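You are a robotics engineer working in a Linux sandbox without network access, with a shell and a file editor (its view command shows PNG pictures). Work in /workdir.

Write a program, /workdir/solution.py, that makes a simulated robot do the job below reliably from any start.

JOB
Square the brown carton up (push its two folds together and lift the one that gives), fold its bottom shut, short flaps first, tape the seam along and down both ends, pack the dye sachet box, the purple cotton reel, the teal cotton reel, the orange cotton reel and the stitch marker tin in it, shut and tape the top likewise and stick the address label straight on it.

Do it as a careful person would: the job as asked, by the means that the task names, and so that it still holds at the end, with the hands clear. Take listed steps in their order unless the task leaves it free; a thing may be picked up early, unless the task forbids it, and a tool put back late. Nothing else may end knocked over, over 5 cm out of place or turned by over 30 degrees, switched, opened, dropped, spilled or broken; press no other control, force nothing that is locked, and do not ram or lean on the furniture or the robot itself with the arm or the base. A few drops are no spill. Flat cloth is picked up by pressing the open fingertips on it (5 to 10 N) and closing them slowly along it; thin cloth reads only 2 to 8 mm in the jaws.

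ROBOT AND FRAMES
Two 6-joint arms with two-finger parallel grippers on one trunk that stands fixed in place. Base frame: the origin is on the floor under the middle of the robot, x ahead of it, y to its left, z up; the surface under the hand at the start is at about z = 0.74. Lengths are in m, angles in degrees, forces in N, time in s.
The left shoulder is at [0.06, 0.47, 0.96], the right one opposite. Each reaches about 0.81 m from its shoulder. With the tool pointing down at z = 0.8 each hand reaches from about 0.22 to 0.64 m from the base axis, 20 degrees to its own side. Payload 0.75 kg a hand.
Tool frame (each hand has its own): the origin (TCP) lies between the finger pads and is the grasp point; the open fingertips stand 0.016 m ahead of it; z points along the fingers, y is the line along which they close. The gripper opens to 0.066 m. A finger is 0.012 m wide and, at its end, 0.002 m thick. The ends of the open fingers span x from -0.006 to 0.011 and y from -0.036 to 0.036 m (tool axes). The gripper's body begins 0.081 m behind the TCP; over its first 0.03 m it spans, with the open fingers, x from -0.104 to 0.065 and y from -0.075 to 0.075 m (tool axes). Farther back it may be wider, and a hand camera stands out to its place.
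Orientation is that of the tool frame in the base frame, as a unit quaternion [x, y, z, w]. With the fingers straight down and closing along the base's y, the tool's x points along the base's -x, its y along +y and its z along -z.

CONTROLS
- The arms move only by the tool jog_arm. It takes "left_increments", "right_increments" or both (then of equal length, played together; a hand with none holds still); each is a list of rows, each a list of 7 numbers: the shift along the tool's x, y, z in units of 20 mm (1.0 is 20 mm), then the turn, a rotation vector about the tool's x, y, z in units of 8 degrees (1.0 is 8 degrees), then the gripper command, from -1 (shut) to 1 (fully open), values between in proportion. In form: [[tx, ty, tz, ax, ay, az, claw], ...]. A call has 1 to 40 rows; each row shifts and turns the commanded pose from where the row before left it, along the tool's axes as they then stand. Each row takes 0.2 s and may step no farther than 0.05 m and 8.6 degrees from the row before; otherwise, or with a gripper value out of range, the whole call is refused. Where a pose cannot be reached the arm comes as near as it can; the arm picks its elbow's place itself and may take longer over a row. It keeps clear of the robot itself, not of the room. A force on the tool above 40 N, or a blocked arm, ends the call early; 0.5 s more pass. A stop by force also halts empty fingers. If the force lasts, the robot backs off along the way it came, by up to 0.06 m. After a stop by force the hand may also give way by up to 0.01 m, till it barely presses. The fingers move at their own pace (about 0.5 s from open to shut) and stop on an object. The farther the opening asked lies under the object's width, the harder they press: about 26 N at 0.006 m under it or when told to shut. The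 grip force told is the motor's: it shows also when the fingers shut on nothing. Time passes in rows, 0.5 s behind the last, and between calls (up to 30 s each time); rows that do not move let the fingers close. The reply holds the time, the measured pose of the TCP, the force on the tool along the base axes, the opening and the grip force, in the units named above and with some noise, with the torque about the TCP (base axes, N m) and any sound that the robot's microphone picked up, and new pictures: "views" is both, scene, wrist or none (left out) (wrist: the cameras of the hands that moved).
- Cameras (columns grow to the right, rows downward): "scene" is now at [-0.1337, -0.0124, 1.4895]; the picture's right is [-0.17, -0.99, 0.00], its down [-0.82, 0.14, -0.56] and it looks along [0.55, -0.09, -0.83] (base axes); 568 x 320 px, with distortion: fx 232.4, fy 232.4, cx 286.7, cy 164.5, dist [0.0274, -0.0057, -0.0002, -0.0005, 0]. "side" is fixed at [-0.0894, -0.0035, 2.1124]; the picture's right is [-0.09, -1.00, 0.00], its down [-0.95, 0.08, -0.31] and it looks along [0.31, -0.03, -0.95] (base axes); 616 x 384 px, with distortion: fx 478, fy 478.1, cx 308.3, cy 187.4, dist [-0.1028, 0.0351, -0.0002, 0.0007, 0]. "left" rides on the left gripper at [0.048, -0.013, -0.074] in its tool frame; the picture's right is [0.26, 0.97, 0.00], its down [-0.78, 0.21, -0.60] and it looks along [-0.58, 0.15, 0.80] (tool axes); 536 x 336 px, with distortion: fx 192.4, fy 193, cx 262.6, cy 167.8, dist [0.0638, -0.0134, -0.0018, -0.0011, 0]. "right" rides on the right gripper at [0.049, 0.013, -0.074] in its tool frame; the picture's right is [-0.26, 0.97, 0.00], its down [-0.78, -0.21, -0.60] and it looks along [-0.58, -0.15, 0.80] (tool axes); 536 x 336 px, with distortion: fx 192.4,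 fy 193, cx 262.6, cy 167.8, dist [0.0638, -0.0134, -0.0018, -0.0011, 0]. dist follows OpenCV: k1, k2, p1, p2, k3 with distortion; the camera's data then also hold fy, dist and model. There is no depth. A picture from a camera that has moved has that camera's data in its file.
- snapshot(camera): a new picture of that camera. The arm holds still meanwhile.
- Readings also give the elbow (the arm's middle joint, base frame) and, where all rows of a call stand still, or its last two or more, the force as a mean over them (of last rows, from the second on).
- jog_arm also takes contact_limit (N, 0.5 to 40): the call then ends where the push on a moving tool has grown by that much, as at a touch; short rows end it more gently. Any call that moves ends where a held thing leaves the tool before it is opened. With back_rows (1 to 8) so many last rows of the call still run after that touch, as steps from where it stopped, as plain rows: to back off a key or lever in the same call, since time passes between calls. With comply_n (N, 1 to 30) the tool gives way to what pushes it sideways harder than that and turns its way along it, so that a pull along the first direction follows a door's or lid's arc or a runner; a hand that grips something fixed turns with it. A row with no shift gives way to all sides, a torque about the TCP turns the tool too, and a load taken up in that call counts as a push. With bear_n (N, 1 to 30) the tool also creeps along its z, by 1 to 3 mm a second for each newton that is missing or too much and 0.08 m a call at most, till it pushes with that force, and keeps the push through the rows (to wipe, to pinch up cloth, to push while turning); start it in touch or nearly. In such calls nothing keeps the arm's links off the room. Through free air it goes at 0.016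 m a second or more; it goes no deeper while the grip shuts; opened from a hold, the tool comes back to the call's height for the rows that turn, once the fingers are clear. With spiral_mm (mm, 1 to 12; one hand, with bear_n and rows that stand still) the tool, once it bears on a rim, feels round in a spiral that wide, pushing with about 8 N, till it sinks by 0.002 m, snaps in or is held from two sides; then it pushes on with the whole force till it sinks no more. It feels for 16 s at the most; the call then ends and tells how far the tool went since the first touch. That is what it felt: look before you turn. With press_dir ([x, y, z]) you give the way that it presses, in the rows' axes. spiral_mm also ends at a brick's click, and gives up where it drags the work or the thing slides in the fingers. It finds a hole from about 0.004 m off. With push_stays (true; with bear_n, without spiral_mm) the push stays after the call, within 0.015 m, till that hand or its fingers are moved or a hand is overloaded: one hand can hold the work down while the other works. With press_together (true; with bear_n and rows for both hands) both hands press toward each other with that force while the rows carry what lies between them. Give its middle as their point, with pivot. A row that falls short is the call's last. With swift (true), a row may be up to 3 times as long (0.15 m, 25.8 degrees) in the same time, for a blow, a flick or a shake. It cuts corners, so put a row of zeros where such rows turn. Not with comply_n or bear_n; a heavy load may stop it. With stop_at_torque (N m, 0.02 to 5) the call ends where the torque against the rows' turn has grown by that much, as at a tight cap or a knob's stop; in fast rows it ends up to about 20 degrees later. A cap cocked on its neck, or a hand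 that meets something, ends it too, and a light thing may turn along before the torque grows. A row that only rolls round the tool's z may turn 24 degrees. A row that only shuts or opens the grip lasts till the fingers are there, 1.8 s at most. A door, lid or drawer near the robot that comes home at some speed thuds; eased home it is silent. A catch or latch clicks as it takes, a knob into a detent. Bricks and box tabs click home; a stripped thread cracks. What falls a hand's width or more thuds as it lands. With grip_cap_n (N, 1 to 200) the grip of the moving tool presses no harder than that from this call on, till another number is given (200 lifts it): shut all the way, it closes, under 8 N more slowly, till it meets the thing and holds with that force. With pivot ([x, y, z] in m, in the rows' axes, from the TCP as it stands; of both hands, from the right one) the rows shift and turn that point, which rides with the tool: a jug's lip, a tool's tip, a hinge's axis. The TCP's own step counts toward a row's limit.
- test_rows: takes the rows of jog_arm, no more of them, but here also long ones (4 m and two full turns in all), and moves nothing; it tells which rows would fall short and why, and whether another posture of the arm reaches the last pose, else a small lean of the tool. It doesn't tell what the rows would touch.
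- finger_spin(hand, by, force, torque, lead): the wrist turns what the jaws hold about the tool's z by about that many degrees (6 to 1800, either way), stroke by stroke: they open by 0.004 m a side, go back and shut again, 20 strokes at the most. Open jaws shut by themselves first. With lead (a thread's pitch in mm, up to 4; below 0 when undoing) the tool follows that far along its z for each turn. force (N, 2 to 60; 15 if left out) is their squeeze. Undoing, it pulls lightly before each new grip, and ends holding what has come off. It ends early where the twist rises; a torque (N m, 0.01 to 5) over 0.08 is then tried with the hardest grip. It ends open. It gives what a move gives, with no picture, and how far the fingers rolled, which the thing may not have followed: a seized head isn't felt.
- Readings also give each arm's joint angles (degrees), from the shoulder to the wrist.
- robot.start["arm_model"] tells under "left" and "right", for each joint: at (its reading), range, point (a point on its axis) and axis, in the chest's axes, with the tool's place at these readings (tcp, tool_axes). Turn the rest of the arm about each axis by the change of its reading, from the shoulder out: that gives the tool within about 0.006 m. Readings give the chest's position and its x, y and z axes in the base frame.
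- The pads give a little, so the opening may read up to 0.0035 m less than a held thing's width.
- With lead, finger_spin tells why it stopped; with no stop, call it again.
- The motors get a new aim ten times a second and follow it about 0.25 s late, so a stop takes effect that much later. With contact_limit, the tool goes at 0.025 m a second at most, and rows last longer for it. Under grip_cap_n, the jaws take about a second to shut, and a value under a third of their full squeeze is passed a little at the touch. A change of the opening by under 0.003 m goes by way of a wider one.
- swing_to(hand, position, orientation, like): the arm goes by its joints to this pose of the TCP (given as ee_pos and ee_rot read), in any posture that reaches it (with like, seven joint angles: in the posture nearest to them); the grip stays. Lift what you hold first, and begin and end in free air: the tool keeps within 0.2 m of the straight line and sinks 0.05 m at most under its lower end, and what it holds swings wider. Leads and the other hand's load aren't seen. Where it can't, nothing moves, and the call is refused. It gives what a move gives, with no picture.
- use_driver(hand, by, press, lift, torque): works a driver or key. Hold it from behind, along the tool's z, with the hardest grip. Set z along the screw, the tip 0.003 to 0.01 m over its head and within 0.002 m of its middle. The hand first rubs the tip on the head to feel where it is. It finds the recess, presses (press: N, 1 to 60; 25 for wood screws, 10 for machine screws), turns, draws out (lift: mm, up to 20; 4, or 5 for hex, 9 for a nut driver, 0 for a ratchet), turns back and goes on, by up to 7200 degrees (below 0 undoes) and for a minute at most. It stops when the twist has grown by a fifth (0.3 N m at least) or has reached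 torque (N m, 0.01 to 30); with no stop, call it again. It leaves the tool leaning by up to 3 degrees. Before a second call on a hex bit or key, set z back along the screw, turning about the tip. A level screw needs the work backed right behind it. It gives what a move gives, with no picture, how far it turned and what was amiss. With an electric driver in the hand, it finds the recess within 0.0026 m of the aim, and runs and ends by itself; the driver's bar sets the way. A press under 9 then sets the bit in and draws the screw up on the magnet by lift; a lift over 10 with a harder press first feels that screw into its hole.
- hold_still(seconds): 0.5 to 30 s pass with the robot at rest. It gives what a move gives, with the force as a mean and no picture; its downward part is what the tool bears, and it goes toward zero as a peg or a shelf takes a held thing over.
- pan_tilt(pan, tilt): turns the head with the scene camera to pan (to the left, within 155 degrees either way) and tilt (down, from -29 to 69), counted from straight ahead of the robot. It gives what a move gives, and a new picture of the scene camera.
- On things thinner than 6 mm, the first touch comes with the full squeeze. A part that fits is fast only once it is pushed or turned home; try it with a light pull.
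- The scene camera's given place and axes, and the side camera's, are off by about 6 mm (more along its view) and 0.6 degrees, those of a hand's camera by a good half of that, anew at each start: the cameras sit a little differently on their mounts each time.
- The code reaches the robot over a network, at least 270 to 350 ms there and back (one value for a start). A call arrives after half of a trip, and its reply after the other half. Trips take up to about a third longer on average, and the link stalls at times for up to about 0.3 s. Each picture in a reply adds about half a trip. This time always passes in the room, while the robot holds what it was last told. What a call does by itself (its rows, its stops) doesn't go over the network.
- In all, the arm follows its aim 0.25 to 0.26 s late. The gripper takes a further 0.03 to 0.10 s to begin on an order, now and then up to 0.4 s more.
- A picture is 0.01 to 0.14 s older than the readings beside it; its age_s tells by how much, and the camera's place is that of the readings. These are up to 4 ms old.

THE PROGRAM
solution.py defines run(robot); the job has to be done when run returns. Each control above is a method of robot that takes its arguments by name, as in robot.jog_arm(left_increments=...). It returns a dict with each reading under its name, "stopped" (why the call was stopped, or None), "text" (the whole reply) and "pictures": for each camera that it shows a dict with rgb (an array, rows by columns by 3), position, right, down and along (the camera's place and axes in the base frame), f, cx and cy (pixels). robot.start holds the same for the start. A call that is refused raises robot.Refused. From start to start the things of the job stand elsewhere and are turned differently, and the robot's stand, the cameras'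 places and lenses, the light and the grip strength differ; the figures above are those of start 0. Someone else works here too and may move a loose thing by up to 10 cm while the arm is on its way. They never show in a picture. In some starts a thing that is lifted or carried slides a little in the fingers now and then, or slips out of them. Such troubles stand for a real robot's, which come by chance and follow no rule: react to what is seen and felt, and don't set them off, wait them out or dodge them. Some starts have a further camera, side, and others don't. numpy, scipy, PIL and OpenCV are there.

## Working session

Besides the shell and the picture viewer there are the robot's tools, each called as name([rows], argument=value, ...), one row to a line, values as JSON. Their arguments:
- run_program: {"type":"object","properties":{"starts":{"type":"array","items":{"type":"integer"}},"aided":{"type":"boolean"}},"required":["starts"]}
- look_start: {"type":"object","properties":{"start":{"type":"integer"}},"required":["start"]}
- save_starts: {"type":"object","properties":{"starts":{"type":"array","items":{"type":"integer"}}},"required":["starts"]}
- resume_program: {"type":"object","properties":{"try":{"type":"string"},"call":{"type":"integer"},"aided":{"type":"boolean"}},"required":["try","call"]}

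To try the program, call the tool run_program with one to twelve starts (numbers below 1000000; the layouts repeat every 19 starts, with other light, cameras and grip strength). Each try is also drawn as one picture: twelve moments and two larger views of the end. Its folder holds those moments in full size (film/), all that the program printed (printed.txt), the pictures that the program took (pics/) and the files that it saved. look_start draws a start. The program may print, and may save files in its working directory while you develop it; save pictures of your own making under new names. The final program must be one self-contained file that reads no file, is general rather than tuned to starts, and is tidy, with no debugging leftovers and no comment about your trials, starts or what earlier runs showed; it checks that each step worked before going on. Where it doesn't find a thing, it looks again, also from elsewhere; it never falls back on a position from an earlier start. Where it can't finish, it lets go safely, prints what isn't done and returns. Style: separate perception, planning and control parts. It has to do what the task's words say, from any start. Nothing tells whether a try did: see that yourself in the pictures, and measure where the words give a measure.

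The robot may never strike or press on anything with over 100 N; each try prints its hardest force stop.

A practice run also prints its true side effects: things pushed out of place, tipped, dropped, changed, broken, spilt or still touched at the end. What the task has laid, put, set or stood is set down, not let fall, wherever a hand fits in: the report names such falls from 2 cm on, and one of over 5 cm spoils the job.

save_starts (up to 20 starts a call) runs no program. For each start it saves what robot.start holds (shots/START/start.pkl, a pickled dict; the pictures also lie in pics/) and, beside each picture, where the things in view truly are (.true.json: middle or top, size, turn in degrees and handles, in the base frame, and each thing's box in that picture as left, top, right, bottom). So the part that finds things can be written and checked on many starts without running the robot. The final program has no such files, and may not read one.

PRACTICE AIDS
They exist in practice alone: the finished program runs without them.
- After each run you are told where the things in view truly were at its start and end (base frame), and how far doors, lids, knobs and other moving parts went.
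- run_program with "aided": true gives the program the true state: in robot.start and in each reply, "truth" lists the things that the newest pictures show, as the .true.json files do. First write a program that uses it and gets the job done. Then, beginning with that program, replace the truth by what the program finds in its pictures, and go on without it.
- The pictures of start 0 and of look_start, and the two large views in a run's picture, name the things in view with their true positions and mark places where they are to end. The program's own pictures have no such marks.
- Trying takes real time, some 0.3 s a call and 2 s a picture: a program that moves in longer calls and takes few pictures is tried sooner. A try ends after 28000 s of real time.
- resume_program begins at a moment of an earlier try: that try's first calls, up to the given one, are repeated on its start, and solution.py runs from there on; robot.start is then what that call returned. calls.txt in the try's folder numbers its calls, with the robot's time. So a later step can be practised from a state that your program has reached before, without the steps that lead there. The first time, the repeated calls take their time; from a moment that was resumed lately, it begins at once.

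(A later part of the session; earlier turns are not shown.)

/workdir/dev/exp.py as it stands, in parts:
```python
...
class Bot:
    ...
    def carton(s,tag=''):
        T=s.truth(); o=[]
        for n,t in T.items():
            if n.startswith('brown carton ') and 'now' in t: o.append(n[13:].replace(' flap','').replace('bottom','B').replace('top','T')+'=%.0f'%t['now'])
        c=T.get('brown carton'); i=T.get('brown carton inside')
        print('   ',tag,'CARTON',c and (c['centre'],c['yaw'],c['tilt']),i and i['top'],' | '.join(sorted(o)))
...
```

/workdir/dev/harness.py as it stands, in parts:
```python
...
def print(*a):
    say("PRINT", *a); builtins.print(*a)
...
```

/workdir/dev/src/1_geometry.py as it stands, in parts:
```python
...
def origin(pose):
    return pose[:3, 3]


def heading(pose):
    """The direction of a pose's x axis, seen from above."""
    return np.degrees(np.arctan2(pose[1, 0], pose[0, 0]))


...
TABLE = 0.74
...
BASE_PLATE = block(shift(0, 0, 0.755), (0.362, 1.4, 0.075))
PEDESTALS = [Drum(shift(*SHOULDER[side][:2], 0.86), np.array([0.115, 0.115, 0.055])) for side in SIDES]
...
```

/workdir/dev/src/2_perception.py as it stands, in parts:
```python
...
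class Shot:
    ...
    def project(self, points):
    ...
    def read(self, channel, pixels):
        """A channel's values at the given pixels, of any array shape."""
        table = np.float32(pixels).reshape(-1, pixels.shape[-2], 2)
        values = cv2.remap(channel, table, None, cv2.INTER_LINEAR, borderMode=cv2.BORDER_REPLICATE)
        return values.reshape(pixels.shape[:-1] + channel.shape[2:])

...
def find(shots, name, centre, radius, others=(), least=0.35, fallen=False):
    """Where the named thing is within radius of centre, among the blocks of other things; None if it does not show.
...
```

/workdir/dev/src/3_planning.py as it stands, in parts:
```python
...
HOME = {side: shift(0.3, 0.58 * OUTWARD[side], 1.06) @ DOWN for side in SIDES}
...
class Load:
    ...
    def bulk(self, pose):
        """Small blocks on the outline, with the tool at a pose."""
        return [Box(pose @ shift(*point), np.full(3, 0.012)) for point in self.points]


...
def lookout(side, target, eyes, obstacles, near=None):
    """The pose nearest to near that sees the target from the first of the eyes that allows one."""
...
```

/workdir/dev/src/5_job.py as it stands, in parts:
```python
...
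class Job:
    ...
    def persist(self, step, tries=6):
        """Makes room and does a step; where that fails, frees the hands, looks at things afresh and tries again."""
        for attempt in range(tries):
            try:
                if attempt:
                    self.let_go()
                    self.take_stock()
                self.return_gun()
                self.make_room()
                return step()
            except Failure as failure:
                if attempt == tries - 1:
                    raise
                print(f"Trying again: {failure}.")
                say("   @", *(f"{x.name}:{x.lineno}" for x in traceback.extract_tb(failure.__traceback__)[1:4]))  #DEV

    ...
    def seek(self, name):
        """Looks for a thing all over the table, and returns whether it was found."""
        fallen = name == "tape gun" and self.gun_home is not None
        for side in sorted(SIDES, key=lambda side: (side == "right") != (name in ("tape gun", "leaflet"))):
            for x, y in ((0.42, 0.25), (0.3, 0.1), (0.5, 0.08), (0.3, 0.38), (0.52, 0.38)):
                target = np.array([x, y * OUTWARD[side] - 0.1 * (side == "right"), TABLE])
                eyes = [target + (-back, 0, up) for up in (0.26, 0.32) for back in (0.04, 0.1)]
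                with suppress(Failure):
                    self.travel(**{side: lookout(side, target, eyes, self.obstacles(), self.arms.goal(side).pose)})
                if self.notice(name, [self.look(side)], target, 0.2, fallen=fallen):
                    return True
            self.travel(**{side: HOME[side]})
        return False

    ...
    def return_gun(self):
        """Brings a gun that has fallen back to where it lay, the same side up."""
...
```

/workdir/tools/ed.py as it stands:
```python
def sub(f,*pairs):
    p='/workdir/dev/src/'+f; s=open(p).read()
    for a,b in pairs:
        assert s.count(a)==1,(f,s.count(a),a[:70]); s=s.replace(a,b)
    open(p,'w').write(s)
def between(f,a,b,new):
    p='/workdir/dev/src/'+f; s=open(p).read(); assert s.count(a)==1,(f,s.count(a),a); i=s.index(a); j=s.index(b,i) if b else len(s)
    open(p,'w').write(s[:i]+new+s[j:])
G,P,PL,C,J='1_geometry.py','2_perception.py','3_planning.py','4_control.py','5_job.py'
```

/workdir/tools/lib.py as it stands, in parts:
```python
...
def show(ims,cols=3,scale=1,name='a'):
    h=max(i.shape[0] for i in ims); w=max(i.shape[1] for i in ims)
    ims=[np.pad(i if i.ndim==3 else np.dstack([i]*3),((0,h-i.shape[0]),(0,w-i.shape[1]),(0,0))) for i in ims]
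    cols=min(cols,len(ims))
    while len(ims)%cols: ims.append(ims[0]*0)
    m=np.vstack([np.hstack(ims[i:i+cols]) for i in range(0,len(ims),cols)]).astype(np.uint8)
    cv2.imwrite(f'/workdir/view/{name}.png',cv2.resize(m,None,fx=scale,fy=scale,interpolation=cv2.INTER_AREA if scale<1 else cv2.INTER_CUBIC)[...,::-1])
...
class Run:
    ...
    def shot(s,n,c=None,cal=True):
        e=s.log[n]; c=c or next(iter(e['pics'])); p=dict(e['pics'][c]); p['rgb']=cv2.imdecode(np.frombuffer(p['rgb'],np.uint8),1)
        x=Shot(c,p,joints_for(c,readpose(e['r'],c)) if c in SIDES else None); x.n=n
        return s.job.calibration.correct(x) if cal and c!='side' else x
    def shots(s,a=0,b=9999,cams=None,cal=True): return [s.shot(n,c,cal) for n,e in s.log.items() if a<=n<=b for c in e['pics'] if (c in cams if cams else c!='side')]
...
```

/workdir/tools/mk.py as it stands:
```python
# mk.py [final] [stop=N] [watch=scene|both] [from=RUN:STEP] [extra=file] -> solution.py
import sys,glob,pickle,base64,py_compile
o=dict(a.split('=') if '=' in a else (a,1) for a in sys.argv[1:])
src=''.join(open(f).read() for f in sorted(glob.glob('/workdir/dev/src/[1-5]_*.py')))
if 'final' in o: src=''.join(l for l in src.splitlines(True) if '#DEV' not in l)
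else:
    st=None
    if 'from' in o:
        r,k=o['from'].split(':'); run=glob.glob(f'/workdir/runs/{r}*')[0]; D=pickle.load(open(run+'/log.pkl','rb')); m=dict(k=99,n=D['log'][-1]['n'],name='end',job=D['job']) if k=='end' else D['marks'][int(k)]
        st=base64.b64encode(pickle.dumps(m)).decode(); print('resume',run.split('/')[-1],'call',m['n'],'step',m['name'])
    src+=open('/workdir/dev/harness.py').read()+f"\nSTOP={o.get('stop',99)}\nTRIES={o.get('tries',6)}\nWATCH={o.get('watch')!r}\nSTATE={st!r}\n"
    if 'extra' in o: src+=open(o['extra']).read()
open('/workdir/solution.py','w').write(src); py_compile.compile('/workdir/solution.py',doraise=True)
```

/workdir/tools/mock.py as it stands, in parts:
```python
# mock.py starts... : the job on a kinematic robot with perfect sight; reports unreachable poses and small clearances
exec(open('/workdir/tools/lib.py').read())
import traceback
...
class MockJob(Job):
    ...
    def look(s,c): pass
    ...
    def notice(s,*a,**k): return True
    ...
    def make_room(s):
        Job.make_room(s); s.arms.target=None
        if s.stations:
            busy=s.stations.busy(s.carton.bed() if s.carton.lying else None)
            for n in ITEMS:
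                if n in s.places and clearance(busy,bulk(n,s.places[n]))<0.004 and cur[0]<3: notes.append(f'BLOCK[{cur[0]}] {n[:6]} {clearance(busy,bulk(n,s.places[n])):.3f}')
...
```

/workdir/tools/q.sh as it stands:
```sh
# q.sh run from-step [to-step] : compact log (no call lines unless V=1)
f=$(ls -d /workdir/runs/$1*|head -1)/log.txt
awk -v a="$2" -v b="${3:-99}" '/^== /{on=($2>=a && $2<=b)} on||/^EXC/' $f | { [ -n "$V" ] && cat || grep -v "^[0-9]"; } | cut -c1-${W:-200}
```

```bash
cd /workdir && cat tools/lib.py | head -80; grep -n "^def find" -A75 dev/src/2_perception.py | sed -n 1,130p
```

```text
# shared by the offline tools: the program's parts, and access to recorded runs
import sys,glob,os,pickle,json,time
for _f in sorted(glob.glob('/workdir/dev/src/[1-5]_*.py')): exec(compile(open(_f).read(),_f,'exec'))
say=print
np.set_printoptions(precision=4,suppress=True,linewidth=200)
def truth_of(s):
    T={}
    for f in glob.glob(f'/workdir/shots/{s}/pics/*.true.json'):
        for t in json.load(open(f))['things']: T[t['name']]=t
    return T
def readpose(r,h):
    p=shift(*r[h+'_ee_pos']); p[:3,:3]=Rotation.from_quat(r[h+'_ee_rot']).as_matrix(); return p
def show(ims,cols=3,scale=1,name='a'):
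    h=max(i.shape[0] for i in ims); w=max(i.shape[1] for i in ims)
    ims=[np.pad(i if i.ndim==3 else np.dstack([i]*3),((0,h-i.shape[0]),(0,w-i.shape[1]),(0,0))) for i in ims]
    cols=min(cols,len(ims))
    while len(ims)%cols: ims.append(ims[0]*0)
    m=np.vstack([np.hstack(ims[i:i+cols]) for i in range(0,len(ims),cols)]).astype(np.uint8)
    cv2.imwrite(f'/workdir/view/{name}.png',cv2.resize(m,None,fx=scale,fy=scale,interpolation=cv2.INTER_AREA if scale<1 else cv2.INTER_CUBIC)[...,::-1])
def draw(shot,boxes,k=1,im=None,col=(0,255,0)):
    if im is None: im=cv2.resize(shot.rgb,None,fx=k,fy=k,interpolation=cv2.INTER_CUBIC)
    i,l,a=edge_points(boxes,0.004); P=place_points(boxes,i,l); P=P[shot.shows(P)]
    for u in (shot.project(P)+0.5)*k: im[int(u[1]),int(u[0])]=col
    return im
def _unpack(o):
    if isinstance(o, dict) and "__c" in o:
        x = object.__new__(globals()[o["__c"]]); x.__dict__.update(_unpack(o["d"])); return x
    if isinstance(o, dict): return {k: _unpack(v) for k, v in o.items()}
    if isinstance(o, (list, tuple, set)): return type(o)(_unpack(v) for v in o)
    return o
class Run:
    def __init__(s,name='-'):
        s.dir=sorted(glob.glob('/workdir/runs/*'))[-1] if name=='-' else name if '/' in name else sorted(glob.glob(f'/workdir/runs/{name}*'))[0]
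        d=pickle.load(open(s.dir+'/log.pkl','rb')); s.log={e['n']:e for e in d['log']}; s.marks=d['marks']; s.job=_unpack(d['job']); s.name=s.dir.split('/')[-1]
        last=next((e['r'] for e in s.log.values() if 'left_ee_pos' in e['r']),{})
        for e in s.log.values(): last=e['r']=dict({k:v for k,v in last.items() if k!='truth'},**e['r'])
    def at(s,k): return _unpack(s.marks[k]['job'])
    def shot(s,n,c=None,cal=True):
        e=s.log[n]; c=c or next(iter(e['pics'])); p=dict(e['pics'][c]); p['rgb']=cv2.imdecode(np.frombuffer(p['rgb'],np.uint8),1)
        x=Shot(c,p,joints_for(c,readpose(e['r'],c)) if c in SIDES else None); x.n=n
        return s.job.calibration.correct(x) if cal and c!='side' else x
    def shots(s,a=0,b=9999,cams=None,cal=True): return [s.shot(n,c,cal) for n,e in s.log.items() if a<=n<=b for c in e['pics'] if (c in cams if cams else c!='side')]
    def truth(s,a=0,b=9999): return {t['name']:t for n,e in s.log.items() if a<=n<=b for t in e['r'].get('truth',[])}
def true_gun(T,G0):
    g=T.get("red tape gun")
    if not g: return None
    d=np.array(g["handles"][0])-g["centre"]
    def res(x):
        G=spin(x)@G0
        return np.r_[(G[:3,:3]@[-0.0934,-0.017,0]-d)*1000,np.degrees(np.arccos(np.clip(G[2,2],-1,1)))-g["tilt"],wrap(heading(G)-g["yaw"])*np.hypot(G[0,0],G[1,0])*0.5]
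    G=spin(least_squares(res,np.zeros(3)+0.1).x)@G0; G[:3,3]=g["centre"]; return G
def hand_at(R,n,h): return tool_pose(h,joints_for(h,readpose(R.log[n]['r'],h))+R.job.calibration.offsets[h])
def recalibrate(R):
    """Calibration from the run's survey pictures with the present code."""
    n=R.marks[1]['n'] if 1 in R.marks else 43; S=R.shots(0,min(n,43),cal=False); C=Calibration(); C.balance(S[:1])
    flat=search_carton([C.correct(S[0])],lying_carton(placed(0.35,-0.1,TABLE,-90)),0.25,range(-40,41,4))
    S=R.shots(0,min(n,43),cal=False); C.balance(S); carton,m=C.solve(S,flat); R.job.calibration=C; return carton,S,m
def grown(box, margin): return replace(box, half=box.half + margin)
265:def find(shots, name, centre, radius, others=(), least=0.35, fallen=False):
266-    """Where the named thing is within radius of centre, among the blocks of other things; None if it does not show.
267-
268-    A fallen tape gun may rest in any of its ways.
269-    """
270-    place = None
271-    find.score, find.scores = 0, []  #DEV
272-    for rest, pattern in [(np.eye(4), PATTERNS[name])] + FALLEN_GUN * fallen:
273-        pose, score = best_match(shots, name, pattern, centre, radius, others)
274-        find.score = max(find.score, score); find.scores.append(round(float(score), 2))  #DEV
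275-        if score > least:
276-            place, least = pose @ rest, score
277-    return place
278-
279-
280:def find_inside(shots, name, carton, packed):
281-    """Where the named thing is in the open carton, on its floor or on the packed blocks; None if it does not show."""
282-    tops = [box.corners()[:, 2].max() for box in packed]
283-    found = []
284-    for top in {TABLE + 2 * CARD, *np.round(tops, 3)}:
285-        higher = [box for box, other in zip(packed, tops) if other > top + 0.005]
286-        pose, score = best_match(shots, name, PATTERNS[name], origin(carton.pose), 0.1, higher, top - TABLE)
287-        distinct = score > (0.15 if "reel" in name else 0.55)
288-        borne = top < TABLE + 0.01 or distinct and any(box.distance(origin(pose)) < 0.01 for box in packed)
289-        say("      level", round(top - TABLE, 3), round(score, 2), borne)  #DEV
290-        if borne and np.all(np.abs(apply(inverse(carton.pose), origin(pose))[:2]) < (HALF_LENGTH - 0.015, HALF_WIDTH - 0.012)):
291-            found.append((score, pose))
292-    score, pose = max(found, key=lambda entry: entry[0], default=(0, None))
293-    find.score = score  #DEV
294-    return pose if score > 0.15 else None
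295-
296-
297-def table_top(shot):
298-    """The part of the table that is seen to be there, as a flat block."""
299-    chart = Chart((0.4, -0.1, TABLE), 0.8, 0.005)
300-    bare = (shot.at(shot.hues["table"] * (shot.light > 0.58), chart.points) > 0.4) & (np.abs(chart.points[..., 0] - 0.4) < 0.2)
301-    _, parts, sizes, _ = cv2.connectedComponentsWithStats(cv2.morphologyEx(np.uint8(bare), cv2.MORPH_OPEN, np.ones((3, 3))))
302-    points = chart.points[(parts > 0) & (sizes[parts, cv2.CC_STAT_AREA] > 400)]
303-    (near, right), (_, left) = np.percentile(points[:, :2], (1, 99), axis=0)
304-    return block(shift((near + 0.8) / 2, (left + right) / 2, TABLE), (0.8 - near, left - right, 0.0))
305-
306-
307-def search_blocks(shots, channels, boxes, centre, radius, turns, cell):
308-    """The motion, by up to radius and one of the turns about centre, that lays blocks best on the shots' channels, and its score."""
309-    chart, stencil = Chart(centre, 60 * cell + radius, cell), Chart(centre, 60 * cell, cell)
310-    views = [shot.at(channel, chart.points) for shot, channel in zip(shots, channels)]
311-    within = length(chart.points - centre) <= radius
312-    best = (np.eye(4), -np.inf)
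313-    for angle in turns:
314-        turned = [replace(box, pose=placed(*centre, angle) @ shift(*-centre) @ box.pose) for box in boxes]
315-        score = 0
316-        for shot, view in zip(shots, views):
317-            inside = stencil.shadow(turned, shot.eye)
318-            border = cv2.dilate(inside, np.ones((9, 9))) - inside
319-            score = score + correlate(view, (inside - border) / max(inside.sum(), 1))
320-        index = np.unravel_index(np.argmax(np.where(within, score, -np.inf)), within.shape)
321-        if score[index] > best[1]:
322-            best = (placed(*chart.points[index], angle) @ shift(*-centre), score[index])
323-    return best
324-
325-
326-def search_carton(shots, carton, radius, turns):
327-    """The carton shifted by up to radius and turned by one of the turns to where most card shows."""
328-    motion, _ = search_blocks(shots, [shot.card for shot in shots], carton.panels(), origin(carton.pose), radius, turns, 0.005)
329-    return replace(carton, pose=motion @ carton.pose)
330-
331-
332-def toppled(shot, name, place):
333-    """The place of a reel that lies on its side, with x along or across its axis; None for a thing that stands."""
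334-    hue = shot.hues.get(name.split()[0])
335-    if hue is None or shot.at(hue, apply(place, grid((-0.008, 0, 0.008), (-0.008, 0, 0.008), (REEL[2],)))).mean() < 0.6:
336-        return None
337-    lying = Drum(place @ shift(z=REEL[0] / 2) @ turn(Y, 90), np.array(REEL) / 2)
338-    motion, _ = search_blocks([shot], [2 * np.maximum(hue, shot.hues["white"]) - 1], [lying], origin(lying.pose), 0.012, range(0, 180, 6), 0.001)
339-    return motion @ place
340-
341-
342-# ---- Fitting a model of blocks to the outline of the card ----------------------------
343-
344-def edge_points(boxes, spacing=0.008):
345-    """Points along the long edges of blocks: the block's index, the point in its frame, the edge's axis."""
346-    index, local, axis = [], [], []
347-    for number, box in enumerate(boxes):
348-        for along in np.flatnonzero(box.half > spacing):
349-            shares = [(-1, 1)] * 3
350-            shares[along] = np.linspace(-0.9, 0.9, int(2 * box.half[along] / spacing))
351-            points = grid(*shares) * box.half
352-            index += [number] * len(points)
353-            axis += [along] * len(points)
354-            local.append(points)
355-    return np.array(index), np.vstack(local), np.array(axis)
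```

```bash
cd /workdir && W=150 tools/q.sh 117_start284 14 15 | grep -v "lane\|confirm in\|TEXT heard\|before \|None 0\|TRUE" | head -70
```

```text
== 14 tape the top (call 372)
    tape gun ([0.386, -0.554], 15) 0.74
    tape gun ([0.388, -0.556], 13) 0.47
      touch r -0.9
   >> []
      gun fit [-0.004   0.0002 -0.0062  0.0775  2.6223  0.0328] [35, 46] 0.9506172839506173
   >> ['rip', 'rip']
   >> ['rip', 'rip', 'rip', 'rip']
   >> ['rip', 'rip', 'rip']
   >> ['rip', 'snap', 'rip']
   >> ['rip', 'snap']
   >> []
    TEXT stopped in row 10 (right hand): the held thing left the tool; the commanded pose is now the measured one
PRINT Trying again: stopped in row 10 (right hand): the held thing left the tool.
   @ tape:2712 lay_tape:2742 put_back:2421
PRINT The tape gun has slipped from the fingers.
   carton [ 0.3491 -0.0677  0.792 ] -42.4 93.0 [90. 90. 90. 90.]
    tape gun None -0.0 0.02 0.12
    tape gun None -0.0 0.0 0.0
   tape [1. 1. 1.]
== 15 take the label (call 441)
   askew 0 [ 0.35 -0.07] True
    address label ([0.534, 0.135], 2) 0.78
```

```bash
cd /workdir && cat > /tmp/a.py <<'E'
exec(open('/workdir/tools/lib.py').read())
R=Run('117_start284')
S=R.shots(405,440,cams=('right','scene'))
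print([(s.n,s.camera if hasattr(s,'camera') else '') for s in S])
ims=[]
for s in S:
    im=s.rgb.copy()
    u=s.project(np.array([[0.35,-0.645,0.767]]))[0]
    cv2.circle(im,(int(u[0]),int(u[1])),5,(0,255,0),1)
    cv2.putText(im,str(s.n),(5,20),0,0.7,(255,255,0),2)
    ims.append(im)
show(ims[:9],3,0.9)
E
python3 /tmp/a.py; grep -n "tape gun" runs/117_start284/log.txt | tail -20
```

```text
[(413, ''), (414, ''), (416, ''), (418, ''), (420, ''), (422, ''), (424, ''), (440, '')]
5:    tape gun ([0.377, -0.552], 16) 0.92
127:    tape gun ([0.375, -0.555], 15) 0.7
129:    tape gun ([0.376, -0.554], 15) 0.42
171:    tape gun ([0.387, -0.554], 15) 0.71
326:    tape gun ([0.386, -0.554], 15) 0.74
328:    tape gun ([0.388, -0.556], 13) 0.47
371:PRINT The tape gun has slipped from the fingers.
376:    tape gun None -0.0 0.02 0.12
377:    tape gun None 0.0 0.0 0.0
378:    tape gun None 0.0 -0.0 0.0
379:    tape gun None 0.16 0.31 0.28
380:    tape gun None 0.02 0.09 0.05
381:    tape gun None 0.0 0.0 0.0
382:    tape gun None 0.0 0.0 0.0
383:    tape gun None -0.0 0.0 0.0
384:    tape gun None 0.0 0.0 0.0
385:    tape gun None 0.0 0.0 0.0
```

View /workdir/view/a.png

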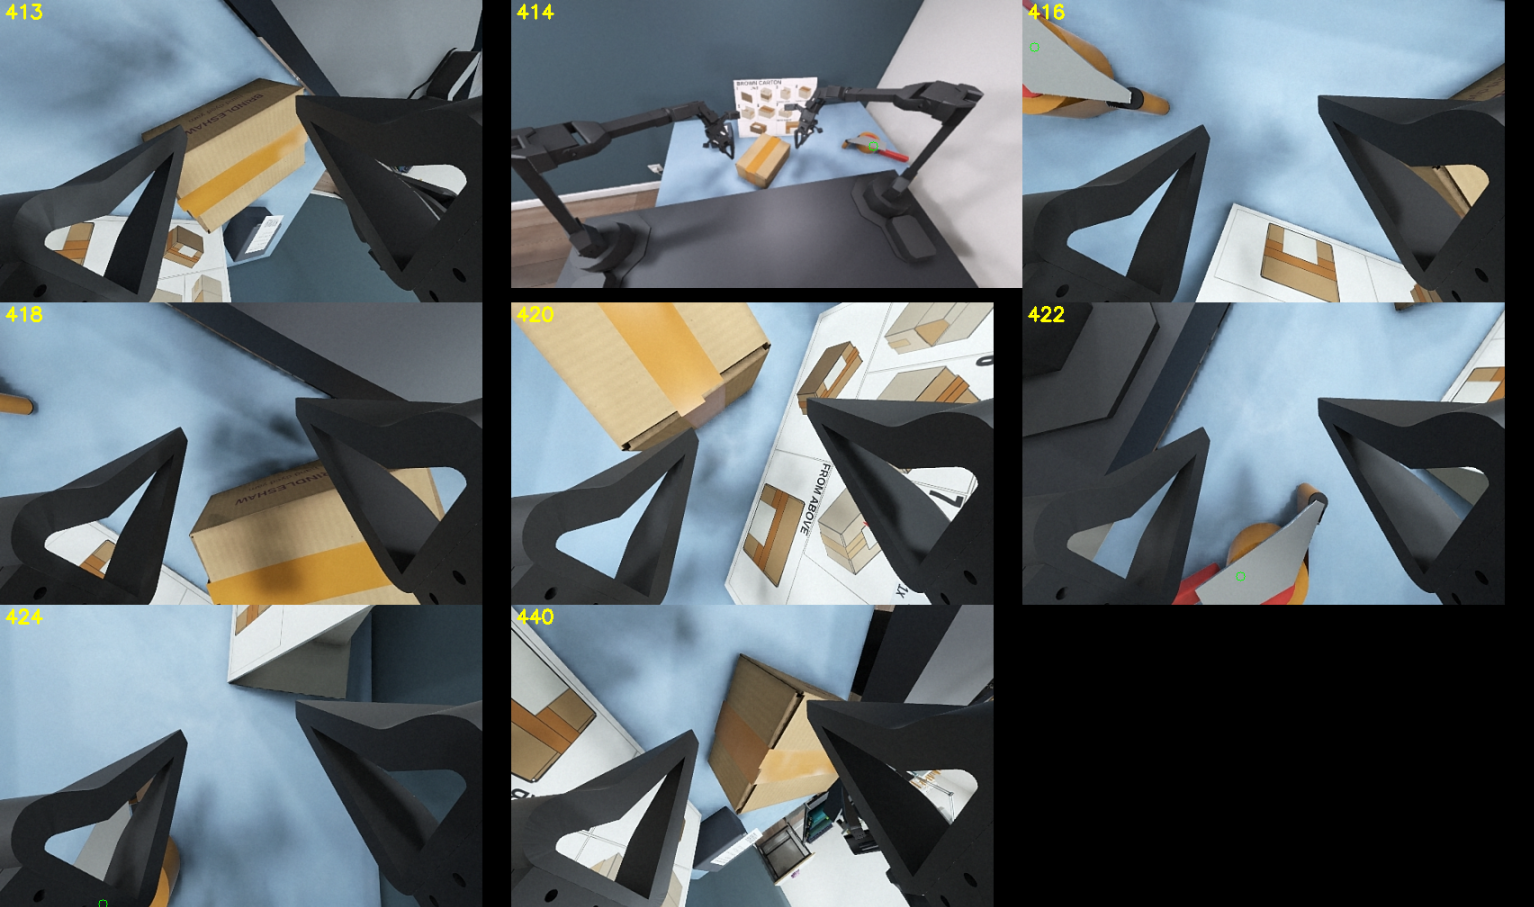

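```bash
cd /workdir && cat > /tmp/a.py <<'E'
exec(open('/workdir/tools/lib.py').read())
R=Run('117_start284')
s=R.shot(414,'scene')
t=time.time()
p=find([s],"tape gun",(0.38,-0.55,TABLE),0.25,[BASE_PLATE,R.job.carton.bulk()],least=0.1,fallen=True)
print(find.scores,None if p is None else (origin(p),heading(p),p[2,2]),time.time()-t)
p=find([s],"tape gun",(0.38,-0.1,TABLE),0.25,[BASE_PLATE,R.job.carton.bulk()],least=0.1,fallen=True)
print(find.scores,None if p is None else (origin(p),heading(p),p[2,2]),time.time()-t)
for tgt in ((0.33,-0.62),(0.45,-0.62),(0.38,-0.55),(0.33,-0.7)):
    target=np.array([*tgt,TABLE]); eyes = [target + (-back, 0, up) for up in (0.26, 0.32) for back in (0.04, 0.1)]
    try: print(tgt, origin(lookout("right",target,eyes,[BASE_PLATE,*PEDESTALS],HOME["right"])))
    except Failure as e: print(tgt,e)
E
python3 /tmp/a.py; grep -n "^def lookout" -A22 dev/src/3_planning.py; grep -n "^def best_match" -A40 dev/src/2_perception.py
```

```text
[0.27, 0.61, 0.55] (array([ 0.347, -0.645,  0.798]), np.float64(52.50000000000001), np.float64(-1.0)) 5.024869203567505
[0.01, 0.07, 0.05] None 9.978507280349731
(0.33, -0.62) [ 0.2995 -0.6192  0.9111]
(0.45, -0.62) [ 0.4197 -0.6213  0.9111]
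(0.38, -0.55) [ 0.3495 -0.5503  0.9111]
(0.33, -0.7) [ 0.2995 -0.6992  0.9111]
170:def lookout(side, target, eyes, obstacles, near=None):
171-    """The pose nearest to near that sees the target from the first of the eyes that allows one."""
172-    near = joints_for(side, HOME[side] if near is None else near)
173-    for eye in eyes:
174-        poses = [viewpoint(side, np.array(eye, float), target, roll) for roll in range(0, 360, 15)]
175-        poses = [pose for pose in poses if joint_margin(joints_for(side, pose)) > 3
176-                 and clearance(apply(pose, hand_points()), obstacles) > 0.02]
177-        if poses:
178-            return min(poses, key=lambda pose: length(joints_for(side, pose) - near))
179-    raise Unreachable(f"the {side} hand cannot look at {np.round(target, 2)}")
180-
181-
182-# ---- Handling the carton with both hands ---------------------------------------------
183-# The left hand works at the carton's -x end, the right one at its +x end.
184-
185-def both(goal_at, stages):
186-    """A path for each hand: goal_at(end, *stage) for all stages, where end is -1 or 1."""
187-    return {side: [goal_at(-OUTWARD[side], *stage) for stage in stages] for side in SIDES}
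188-
189-
190-def between(first, second, count):
191-    return [blend(first, second, share) for share in np.arange(1, count + 1) / count]
192-
257:def best_match(shots, name, pattern, centre, radius, others, level=0.0):
258-    """The place within radius of centre that looks most like a pattern of the named thing, and its score."""
259-    yaws = TURNS.get(name, (0,))
260-    pose, _ = match(shots, pattern, centre, radius, yaws, 0.004, others, level)
261-    yaws = heading(pose) + np.linspace(-0.75, 0.75, 7) * (yaws[1] - yaws[0]) if name in TURNS else yaws
262-    return match(shots, pattern, origin(pose), 0.008, yaws, 0.003 if name == "leaflet" else 0.001, others, level)
263-
264-
265-def find(shots, name, centre, radius, others=(), least=0.35, fallen=False):
266-    """Where the named thing is within radius of centre, among the blocks of other things; None if it does not show.
267-
268-    A fallen tape gun may rest in any of its ways.
269-    """
270-    place = None
271-    find.score, find.scores = 0, []  #DEV
272-    for rest, pattern in [(np.eye(4), PATTERNS[name])] + FALLEN_GUN * fallen:
273-        pose, score = best_match(shots, name, pattern, centre, radius, others)
274-        find.score = max(find.score, score); find.scores.append(round(float(score), 2))  #DEV
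275-        if score > least:
276-            place, least = pose @ rest, score
277-    return place
278-
279-
280-def find_inside(shots, name, carton, packed):
281-    """Where the named thing is in the open carton, on its floor or on the packed blocks; None if it does not show."""
282-    tops = [box.corners()[:, 2].max() for box in packed]
283-    found = []
284-    for top in {TABLE + 2 * CARD, *np.round(tops, 3)}:
285-        higher = [box for box, other in zip(packed, tops) if other > top + 0.005]
286-        pose, score = best_match(shots, name, PATTERNS[name], origin(carton.pose), 0.1, higher, top - TABLE)
287-        distinct = score > (0.15 if "reel" in name else 0.55)
288-        borne = top < TABLE + 0.01 or distinct and any(box.distance(origin(pose)) < 0.01 for box in packed)
289-        say("      level", round(top - TABLE, 3), round(score, 2), borne)  #DEV
290-        if borne and np.all(np.abs(apply(inverse(carton.pose), origin(pose))[:2]) < (HALF_LENGTH - 0.015, HALF_WIDTH - 0.012)):
291-            found.append((score, pose))
292-    score, pose = max(found, key=lambda entry: entry[0], default=(0, None))
293-    find.score = score  #DEV
294-    return pose if score > 0.15 else None
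295-
296-
297-def table_top(shot):
```

```bash
cd /workdir && cat > /tmp/e.py <<'E'
exec(open('/workdir/tools/ed.py').read())
sub(J,('''        fallen = name == "tape gun" and self.gun_home is not None
''','''        fallen = name == "tape gun" and self.gun_home is not None
        if fallen and self.notice(name, [self.look("scene")], origin(self.gun_home), 0.22, fallen=True):
            return True
'''),
('''(0.3, 0.38), (0.52, 0.38)):''','''(0.3, 0.38), (0.52, 0.38), (0.36, 0.53)):'''),
('''                self.return_gun()
                self.make_room()''','''                if attempt < tries - 2:
                    self.return_gun()
                self.make_room()'''))
E
python3 /tmp/e.py && python3 tools/mk.py && python3 tools/mock.py 3 | tail -5
```

```text
3 rows 3332 20s [1]pick dye sachet box 0 0 4 left; [1]pick teal cotton re 0 0 4 left; [1]pick orange cotton  -12 0 2.2 left; [1]pick stitch marker  0 0 4 right; [1]pick stitch marker  0 0 3.4 left; [1]slack 0.0 0.0; [5]slack 0.0 0.0; [7]pick dye sachet box -16 0 1.4 left; [8]pick purple cotton  -20 0 3.8 left; [9]pick teal cotton re -10 0 4 left; [10]pick orange cotton  -20 0 4 left; [11]pick stitch marker  -12 0 3.9 left; [15]askew -10 [ 0.36 -0.17] False; [15]askew -10 [ 0.36 -0.17] True | 1l:add=5 17l:hand=1
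```

run_program(starts=[277,280,286,287,288,289,290,291,292,293,294,295])

```text
start 277: the program ran to its end; ended at 1181 s after 487 calls; force stops 0; side effects: none; picture: runs/118_start277/film.png
truly, at the start (base frame, m): brown carton middle [0.362, -0.177, 0.742], turned -84.0 degrees; dye sachet box middle [0.53, 0.242, 0.755], turned -79.0 degrees; brown carton inside top [0.318, -0.182, 0.818], turned -84.0 degrees; purple cotton reel middle [0.271, 0.013, 0.761], turned 67.0 degrees; teal cotton reel middle [0.408, 0.294, 0.761], turned -115.0 degrees; orange cotton reel middle [0.369, 0.082, 0.761], turned -10.0 degrees; stitch marker tin middle [0.37, 0.16, 0.753], turned -8.0 degrees; address label middle [0.485, 0.098, 0.815], turned -108.0 degrees; brown carton left wall middle [0.358, -0.143, 0.748], turned to 2.0 degrees (shut 90.0, open 0.0); brown carton front top flap middle [0.45, -0.167, 0.742], turned to 0.0 degrees (shut 90.0, open 0.0); brown carton left top flap middle [0.442, -0.133, 0.748], turned to 0.0 degrees (shut 90.0, open 0.0); leaflet middle [0.607, -0.229, 0.873], turned -84.0 degrees; brown carton back wall middle [0.379, -0.326, 0.751], turned to 178.0 degrees (shut 90.0, open 0.0); brown carton back top flap middle [0.467, -0.316, 0.751], turned to 0.0 degrees (shut 90.0, open 0.0); brown carton front bottom flap middle [0.274, -0.187, 0.742], turned to 0.0 degrees (shut 90.0, open 0.0); brown carton left bottom flap middle [0.273, -0.152, 0.748], turned to 0.0 degrees (shut 90.0, open 0.0)
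truly, at the end (base frame, m): brown carton middle [0.389, -0.017, 0.792], turned -43.0 degrees; dye sachet box middle [0.295, -0.083, 0.761], turned -132.0 degrees; brown carton inside top [0.336, -0.073, 0.748], turned -43.0 degrees; purple cotton reel middle [0.323, -0.129, 0.767], turned 12.0 degrees; teal cotton reel middle [0.364, -0.083, 0.767], turned -61.0 degrees; orange cotton reel middle [0.356, -0.031, 0.766], turned 53.0 degrees; stitch marker tin middle [0.36, -0.056, 0.801], turned 95.0 degrees; address label middle [0.361, -0.05, 0.845], turned -132.0 degrees; red tape gun middle [0.447, -0.572, 0.769], turned 16.0 degrees
truly, parts that move: brown carton left wall turns from 90 (shut) to 0 (open) degrees: 2 at the start, 2 to 135 on the way, 87.5 at the end; brown carton front top flap turns from 90 (shut) to 0 (open) degrees: 0 at the start, -76.7 to 90.7 on the way, 90.7 at the end; brown carton left top flap turns from 90 (shut) to 0 (open) degrees: 0 at the start, 0 to 172 on the way, 103.8 at the end; brown carton back wall turns from 90 (shut) to 0 (open) degrees: 178 at the start, 45 to 178 on the way, 92.5 at the end; brown carton back top flap turns from 90 (shut) to 0 (open) degrees: 0 at the start, -76.8 to 90.7 on the way, 90.6 at the end; brown carton front bottom flap turns from 90 (shut) to 0 (open) degrees: 0 at the start, -1.4 to 90.7 on the way, 90.1 at the end; brown carton left bottom flap turns from 90 (shut) to 0 (open) degrees: 0 at the start, 0 to 172 on the way, 89.7 at the end; brown carton back bottom flap turns from 90 (shut) to 0 (open) degrees: 0 at the start, 0 to 90.7 on the way, 90 at the end
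Trying again: the dye sachet box is not where it was.

start 280: the program ran to its end; ended at 1212 s after 497 calls; force stops 1, the hardest at 40 N; side effects: none; picture: runs/118_start280/film.png
truly, at the start (base frame, m): brown carton middle [0.345, -0.122, 0.742], turned -87.0 degrees; dye sachet box middle [0.406, 0.216, 0.755], turned 13.0 degrees; brown carton inside top [0.3, -0.124, 0.818], turned -87.0 degrees; purple cotton reel middle [0.274, 0.055, 0.761], turned -64.0 degrees; teal cotton reel middle [0.297, 0.171, 0.761], turned 1.0 degrees; orange cotton reel middle [0.378, 0.115, 0.761], turned -141.0 degrees; stitch marker tin middle [0.439, 0.308, 0.753], turned 134.0 degrees; address label middle [0.525, 0.182, 0.815], turned -105.0 degrees; brown carton left bottom flap middle [0.258, -0.091, 0.748], turned to 0.0 degrees (shut 90.0, open 0.0); brown carton left wall middle [0.343, -0.087, 0.748], turned to 2.0 degrees (shut 90.0, open 0.0); brown carton front bottom flap middle [0.256, -0.126, 0.742], turned to 0.0 degrees (shut 90.0, open 0.0); brown carton left top flap middle [0.428, -0.083, 0.748], turned to 0.0 degrees (shut 90.0, open 0.0); label feeder middle [0.55, 0.175, 0.777], turned -105.0 degrees; brown carton front top flap middle [0.434, -0.118, 0.742], turned to 0.0 degrees (shut 90.0, open 0.0); brown carton back bottom flap middle [0.263, -0.276, 0.751], turned to 0.0 degrees (shut 90.0, open 0.0); brown carton back wall middle [0.352, -0.272, 0.751], turned to 178.0 degrees (shut 90.0, open 0.0)
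truly, at the end (base frame, m): brown carton middle [0.396, -0.042, 0.792], turned -34.0 degrees; dye sachet box middle [0.312, -0.119, 0.761], turned 57.0 degrees; brown carton inside top [0.353, -0.106, 0.748], turned -34.0 degrees; purple cotton reel middle [0.351, -0.157, 0.767], turned 173.0 degrees; teal cotton reel middle [0.379, -0.108, 0.767], turned 65.0 degrees; orange cotton reel middle [0.364, -0.059, 0.766], turned 111.0 degrees; stitch marker tin middle [0.37, -0.085, 0.801], turned -139.0 degrees; address label middle [0.374, -0.078, 0.845], turned -123.0 degrees; red tape gun middle [0.421, -0.518, 0.769], turned -4.0 degrees
truly, parts that move: brown carton left bottom flap turns from 90 (shut) to 0 (open) degrees: 0 at the start, 0 to 172 on the way, 89.8 at the end; brown carton left wall turns from 90 (shut) to 0 (open) degrees: 2 at the start, 2 to 135 on the way, 87.5 at the end; brown carton front bottom flap turns from 90 (shut) to 0 (open) degrees: 0 at the start, -1.5 to 90.7 on the way, 90.1 at the end; brown carton left top flap turns from 90 (shut) to 0 (open) degrees: 0 at the start, 0 to 172 on the way, 103.9 at the end; brown carton front top flap turns from 90 (shut) to 0 (open) degrees: 0 at the start, -76 to 90.7 on the way, 90.7 at the end; brown carton back bottom flap turns from 90 (shut) to 0 (open) degrees: 0 at the start, 0 to 90.7 on the way, 90.1 at the end; brown carton back wall turns from 90 (shut) to 0 (open) degrees: 178 at the start, 45 to 178 on the way, 92.5 at the end; brown carton back top flap turns from 90 (shut) to 0 (open) degrees: 0 at the start, -78.2 to 90.7 on the way, 90.7 at the end
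Trying again: the tape gun is no longer in the hand.
The tape gun has slipped from the fingers.
Trying again: the dye sachet box is not where it was.
Trying again: the dye sachet box is not where it was.

start 286: the program ran to its end; ended at 1271 s after 551 calls; force stops 1, the hardest at 40 N; side effects: none; picture: runs/118_start286/film.png
truly, at the start (base frame, m): dye sachet box middle [0.361, 0.315, 0.755], turned 94.0 degrees; brown carton inside top [0.265, -0.034, 0.818], turned -99.0 degrees; purple cotton reel middle [0.276, 0.151, 0.761], turned -111.0 degrees; teal cotton reel middle [0.248, 0.369, 0.761], turned 143.0 degrees; orange cotton reel middle [0.364, 0.137, 0.761], turned 84.0 degrees; stitch marker tin middle [0.268, 0.247, 0.753], turned 105.0 degrees; address label middle [0.476, 0.234, 0.815], turned -94.0 degrees; brown carton left wall middle [0.315, -0.006, 0.748], turned to 2.0 degrees (shut 90.0, open 0.0); brown carton left bottom flap middle [0.231, 0.007, 0.748], turned to 0.0 degrees (shut 90.0, open 0.0); brown carton front bottom flap middle [0.222, -0.028, 0.742], turned to 0.0 degrees (shut 90.0, open 0.0); brown carton left top flap middle [0.399, -0.019, 0.748], turned to 0.0 degrees (shut 90.0, open 0.0); brown carton front top flap middle [0.397, -0.054, 0.742], turned to 0.0 degrees (shut 90.0, open 0.0); label feeder middle [0.502, 0.232, 0.777], turned -94.0 degrees; brown carton back wall middle [0.287, -0.189, 0.751], turned to 178.0 degrees (shut 90.0, open 0.0); brown carton back bottom flap middle [0.199, -0.176, 0.751], turned to 0.0 degrees (shut 90.0, open 0.0); brown carton back top flap middle [0.374, -0.203, 0.751], turned to 0.0 degrees (shut 90.0, open 0.0)
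truly, at the end (base frame, m): brown carton middle [0.393, -0.036, 0.792], turned -32.0 degrees; dye sachet box middle [0.318, -0.112, 0.761], turned 58.0 degrees; brown carton inside top [0.353, -0.101, 0.748], turned -32.0 degrees; purple cotton reel middle [0.356, -0.152, 0.767], turned 173.0 degrees; teal cotton reel middle [0.382, -0.102, 0.767], turned -30.0 degrees; orange cotton reel middle [0.366, -0.052, 0.766], turned -51.0 degrees; stitch marker tin middle [0.371, -0.075, 0.801], turned 178.0 degrees; address label middle [0.371, -0.072, 0.845], turned -121.0 degrees; red tape gun middle [0.363, -0.382, 0.769], turned 23.0 degrees
truly, parts that move: brown carton left wall turns from 90 (shut) to 0 (open) degrees: 2 at the start, 2 to 135 on the way, 87.4 at the end; brown carton left bottom flap turns from 90 (shut) to 0 (open) degrees: 0 at the start, 0 to 172 on the way, 89.8 at the end; brown carton front bottom flap turns from 90 (shut) to 0 (open) degrees: 0 at the start, 0 to 90.7 on the way, 90.1 at the end; brown carton left top flap turns from 90 (shut) to 0 (open) degrees: 0 at the start, 0 to 172 on the way, 103.5 at the end; brown carton front top flap turns from 90 (shut) to 0 (open) degrees: 0 at the start, -76.6 to 90.7 on the way, 90.7 at the end; brown carton back wall turns from 90 (shut) to 0 (open) degrees: 178 at the start, 45 to 178 on the way, 92.6 at the end; brown carton back bottom flap turns from 90 (shut) to 0 (open) degrees: 0 at the start, 0 to 90.8 on the way, 90.1 at the end; brown carton back top flap turns from 90 (shut) to 0 (open) degrees: 0 at the start, -77.4 to 90.7 on the way, 90.6 at the end
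Trying again: stopped in row 32 (right hand): the force on the tool passed its limit at 40 N (the readings are from after the stop).
Trying again: the stitch marker tin is not where it was.

start 287: the program ran to its end; ended at 1156 s after 468 calls; force stops 0; side effects: none; picture: runs/118_start287/film.png
truly, at the start (base frame, m): brown carton middle [0.374, -0.109, 0.742], turned -90.0 degrees; dye sachet box middle [0.275, 0.239, 0.755], turned -164.0 degrees; brown carton inside top [0.329, -0.109, 0.818], turned -90.0 degrees; purple cotton reel middle [0.298, 0.109, 0.761], turned 97.0 degrees; teal cotton reel middle [0.398, 0.306, 0.761], turned -82.0 degrees; orange cotton reel middle [0.381, 0.105, 0.761], turned -106.0 degrees; stitch marker tin middle [0.467, 0.058, 0.753], turned 30.0 degrees; address label middle [0.462, 0.18, 0.815], turned -90.0 degrees; label feeder middle [0.488, 0.18, 0.777], turned -90.0 degrees; brown carton left wall middle [0.374, -0.074, 0.748], turned to 2.0 degrees (shut 90.0, open 0.0); brown carton left bottom flap middle [0.289, -0.074, 0.748], turned to 0.0 degrees (shut 90.0, open 0.0); brown carton front bottom flap middle [0.285, -0.109, 0.742], turned to 0.0 degrees (shut 90.0, open 0.0); brown carton left top flap middle [0.459, -0.073, 0.748], turned to 0.0 degrees (shut 90.0, open 0.0); brown carton front top flap middle [0.463, -0.108, 0.742], turned to 0.0 degrees (shut 90.0, open 0.0); brown carton back wall middle [0.375, -0.259, 0.751], turned to 178.0 degrees (shut 90.0, open 0.0); brown carton back bottom flap middle [0.286, -0.259, 0.751], turned to 0.0 degrees (shut 90.0, open 0.0)
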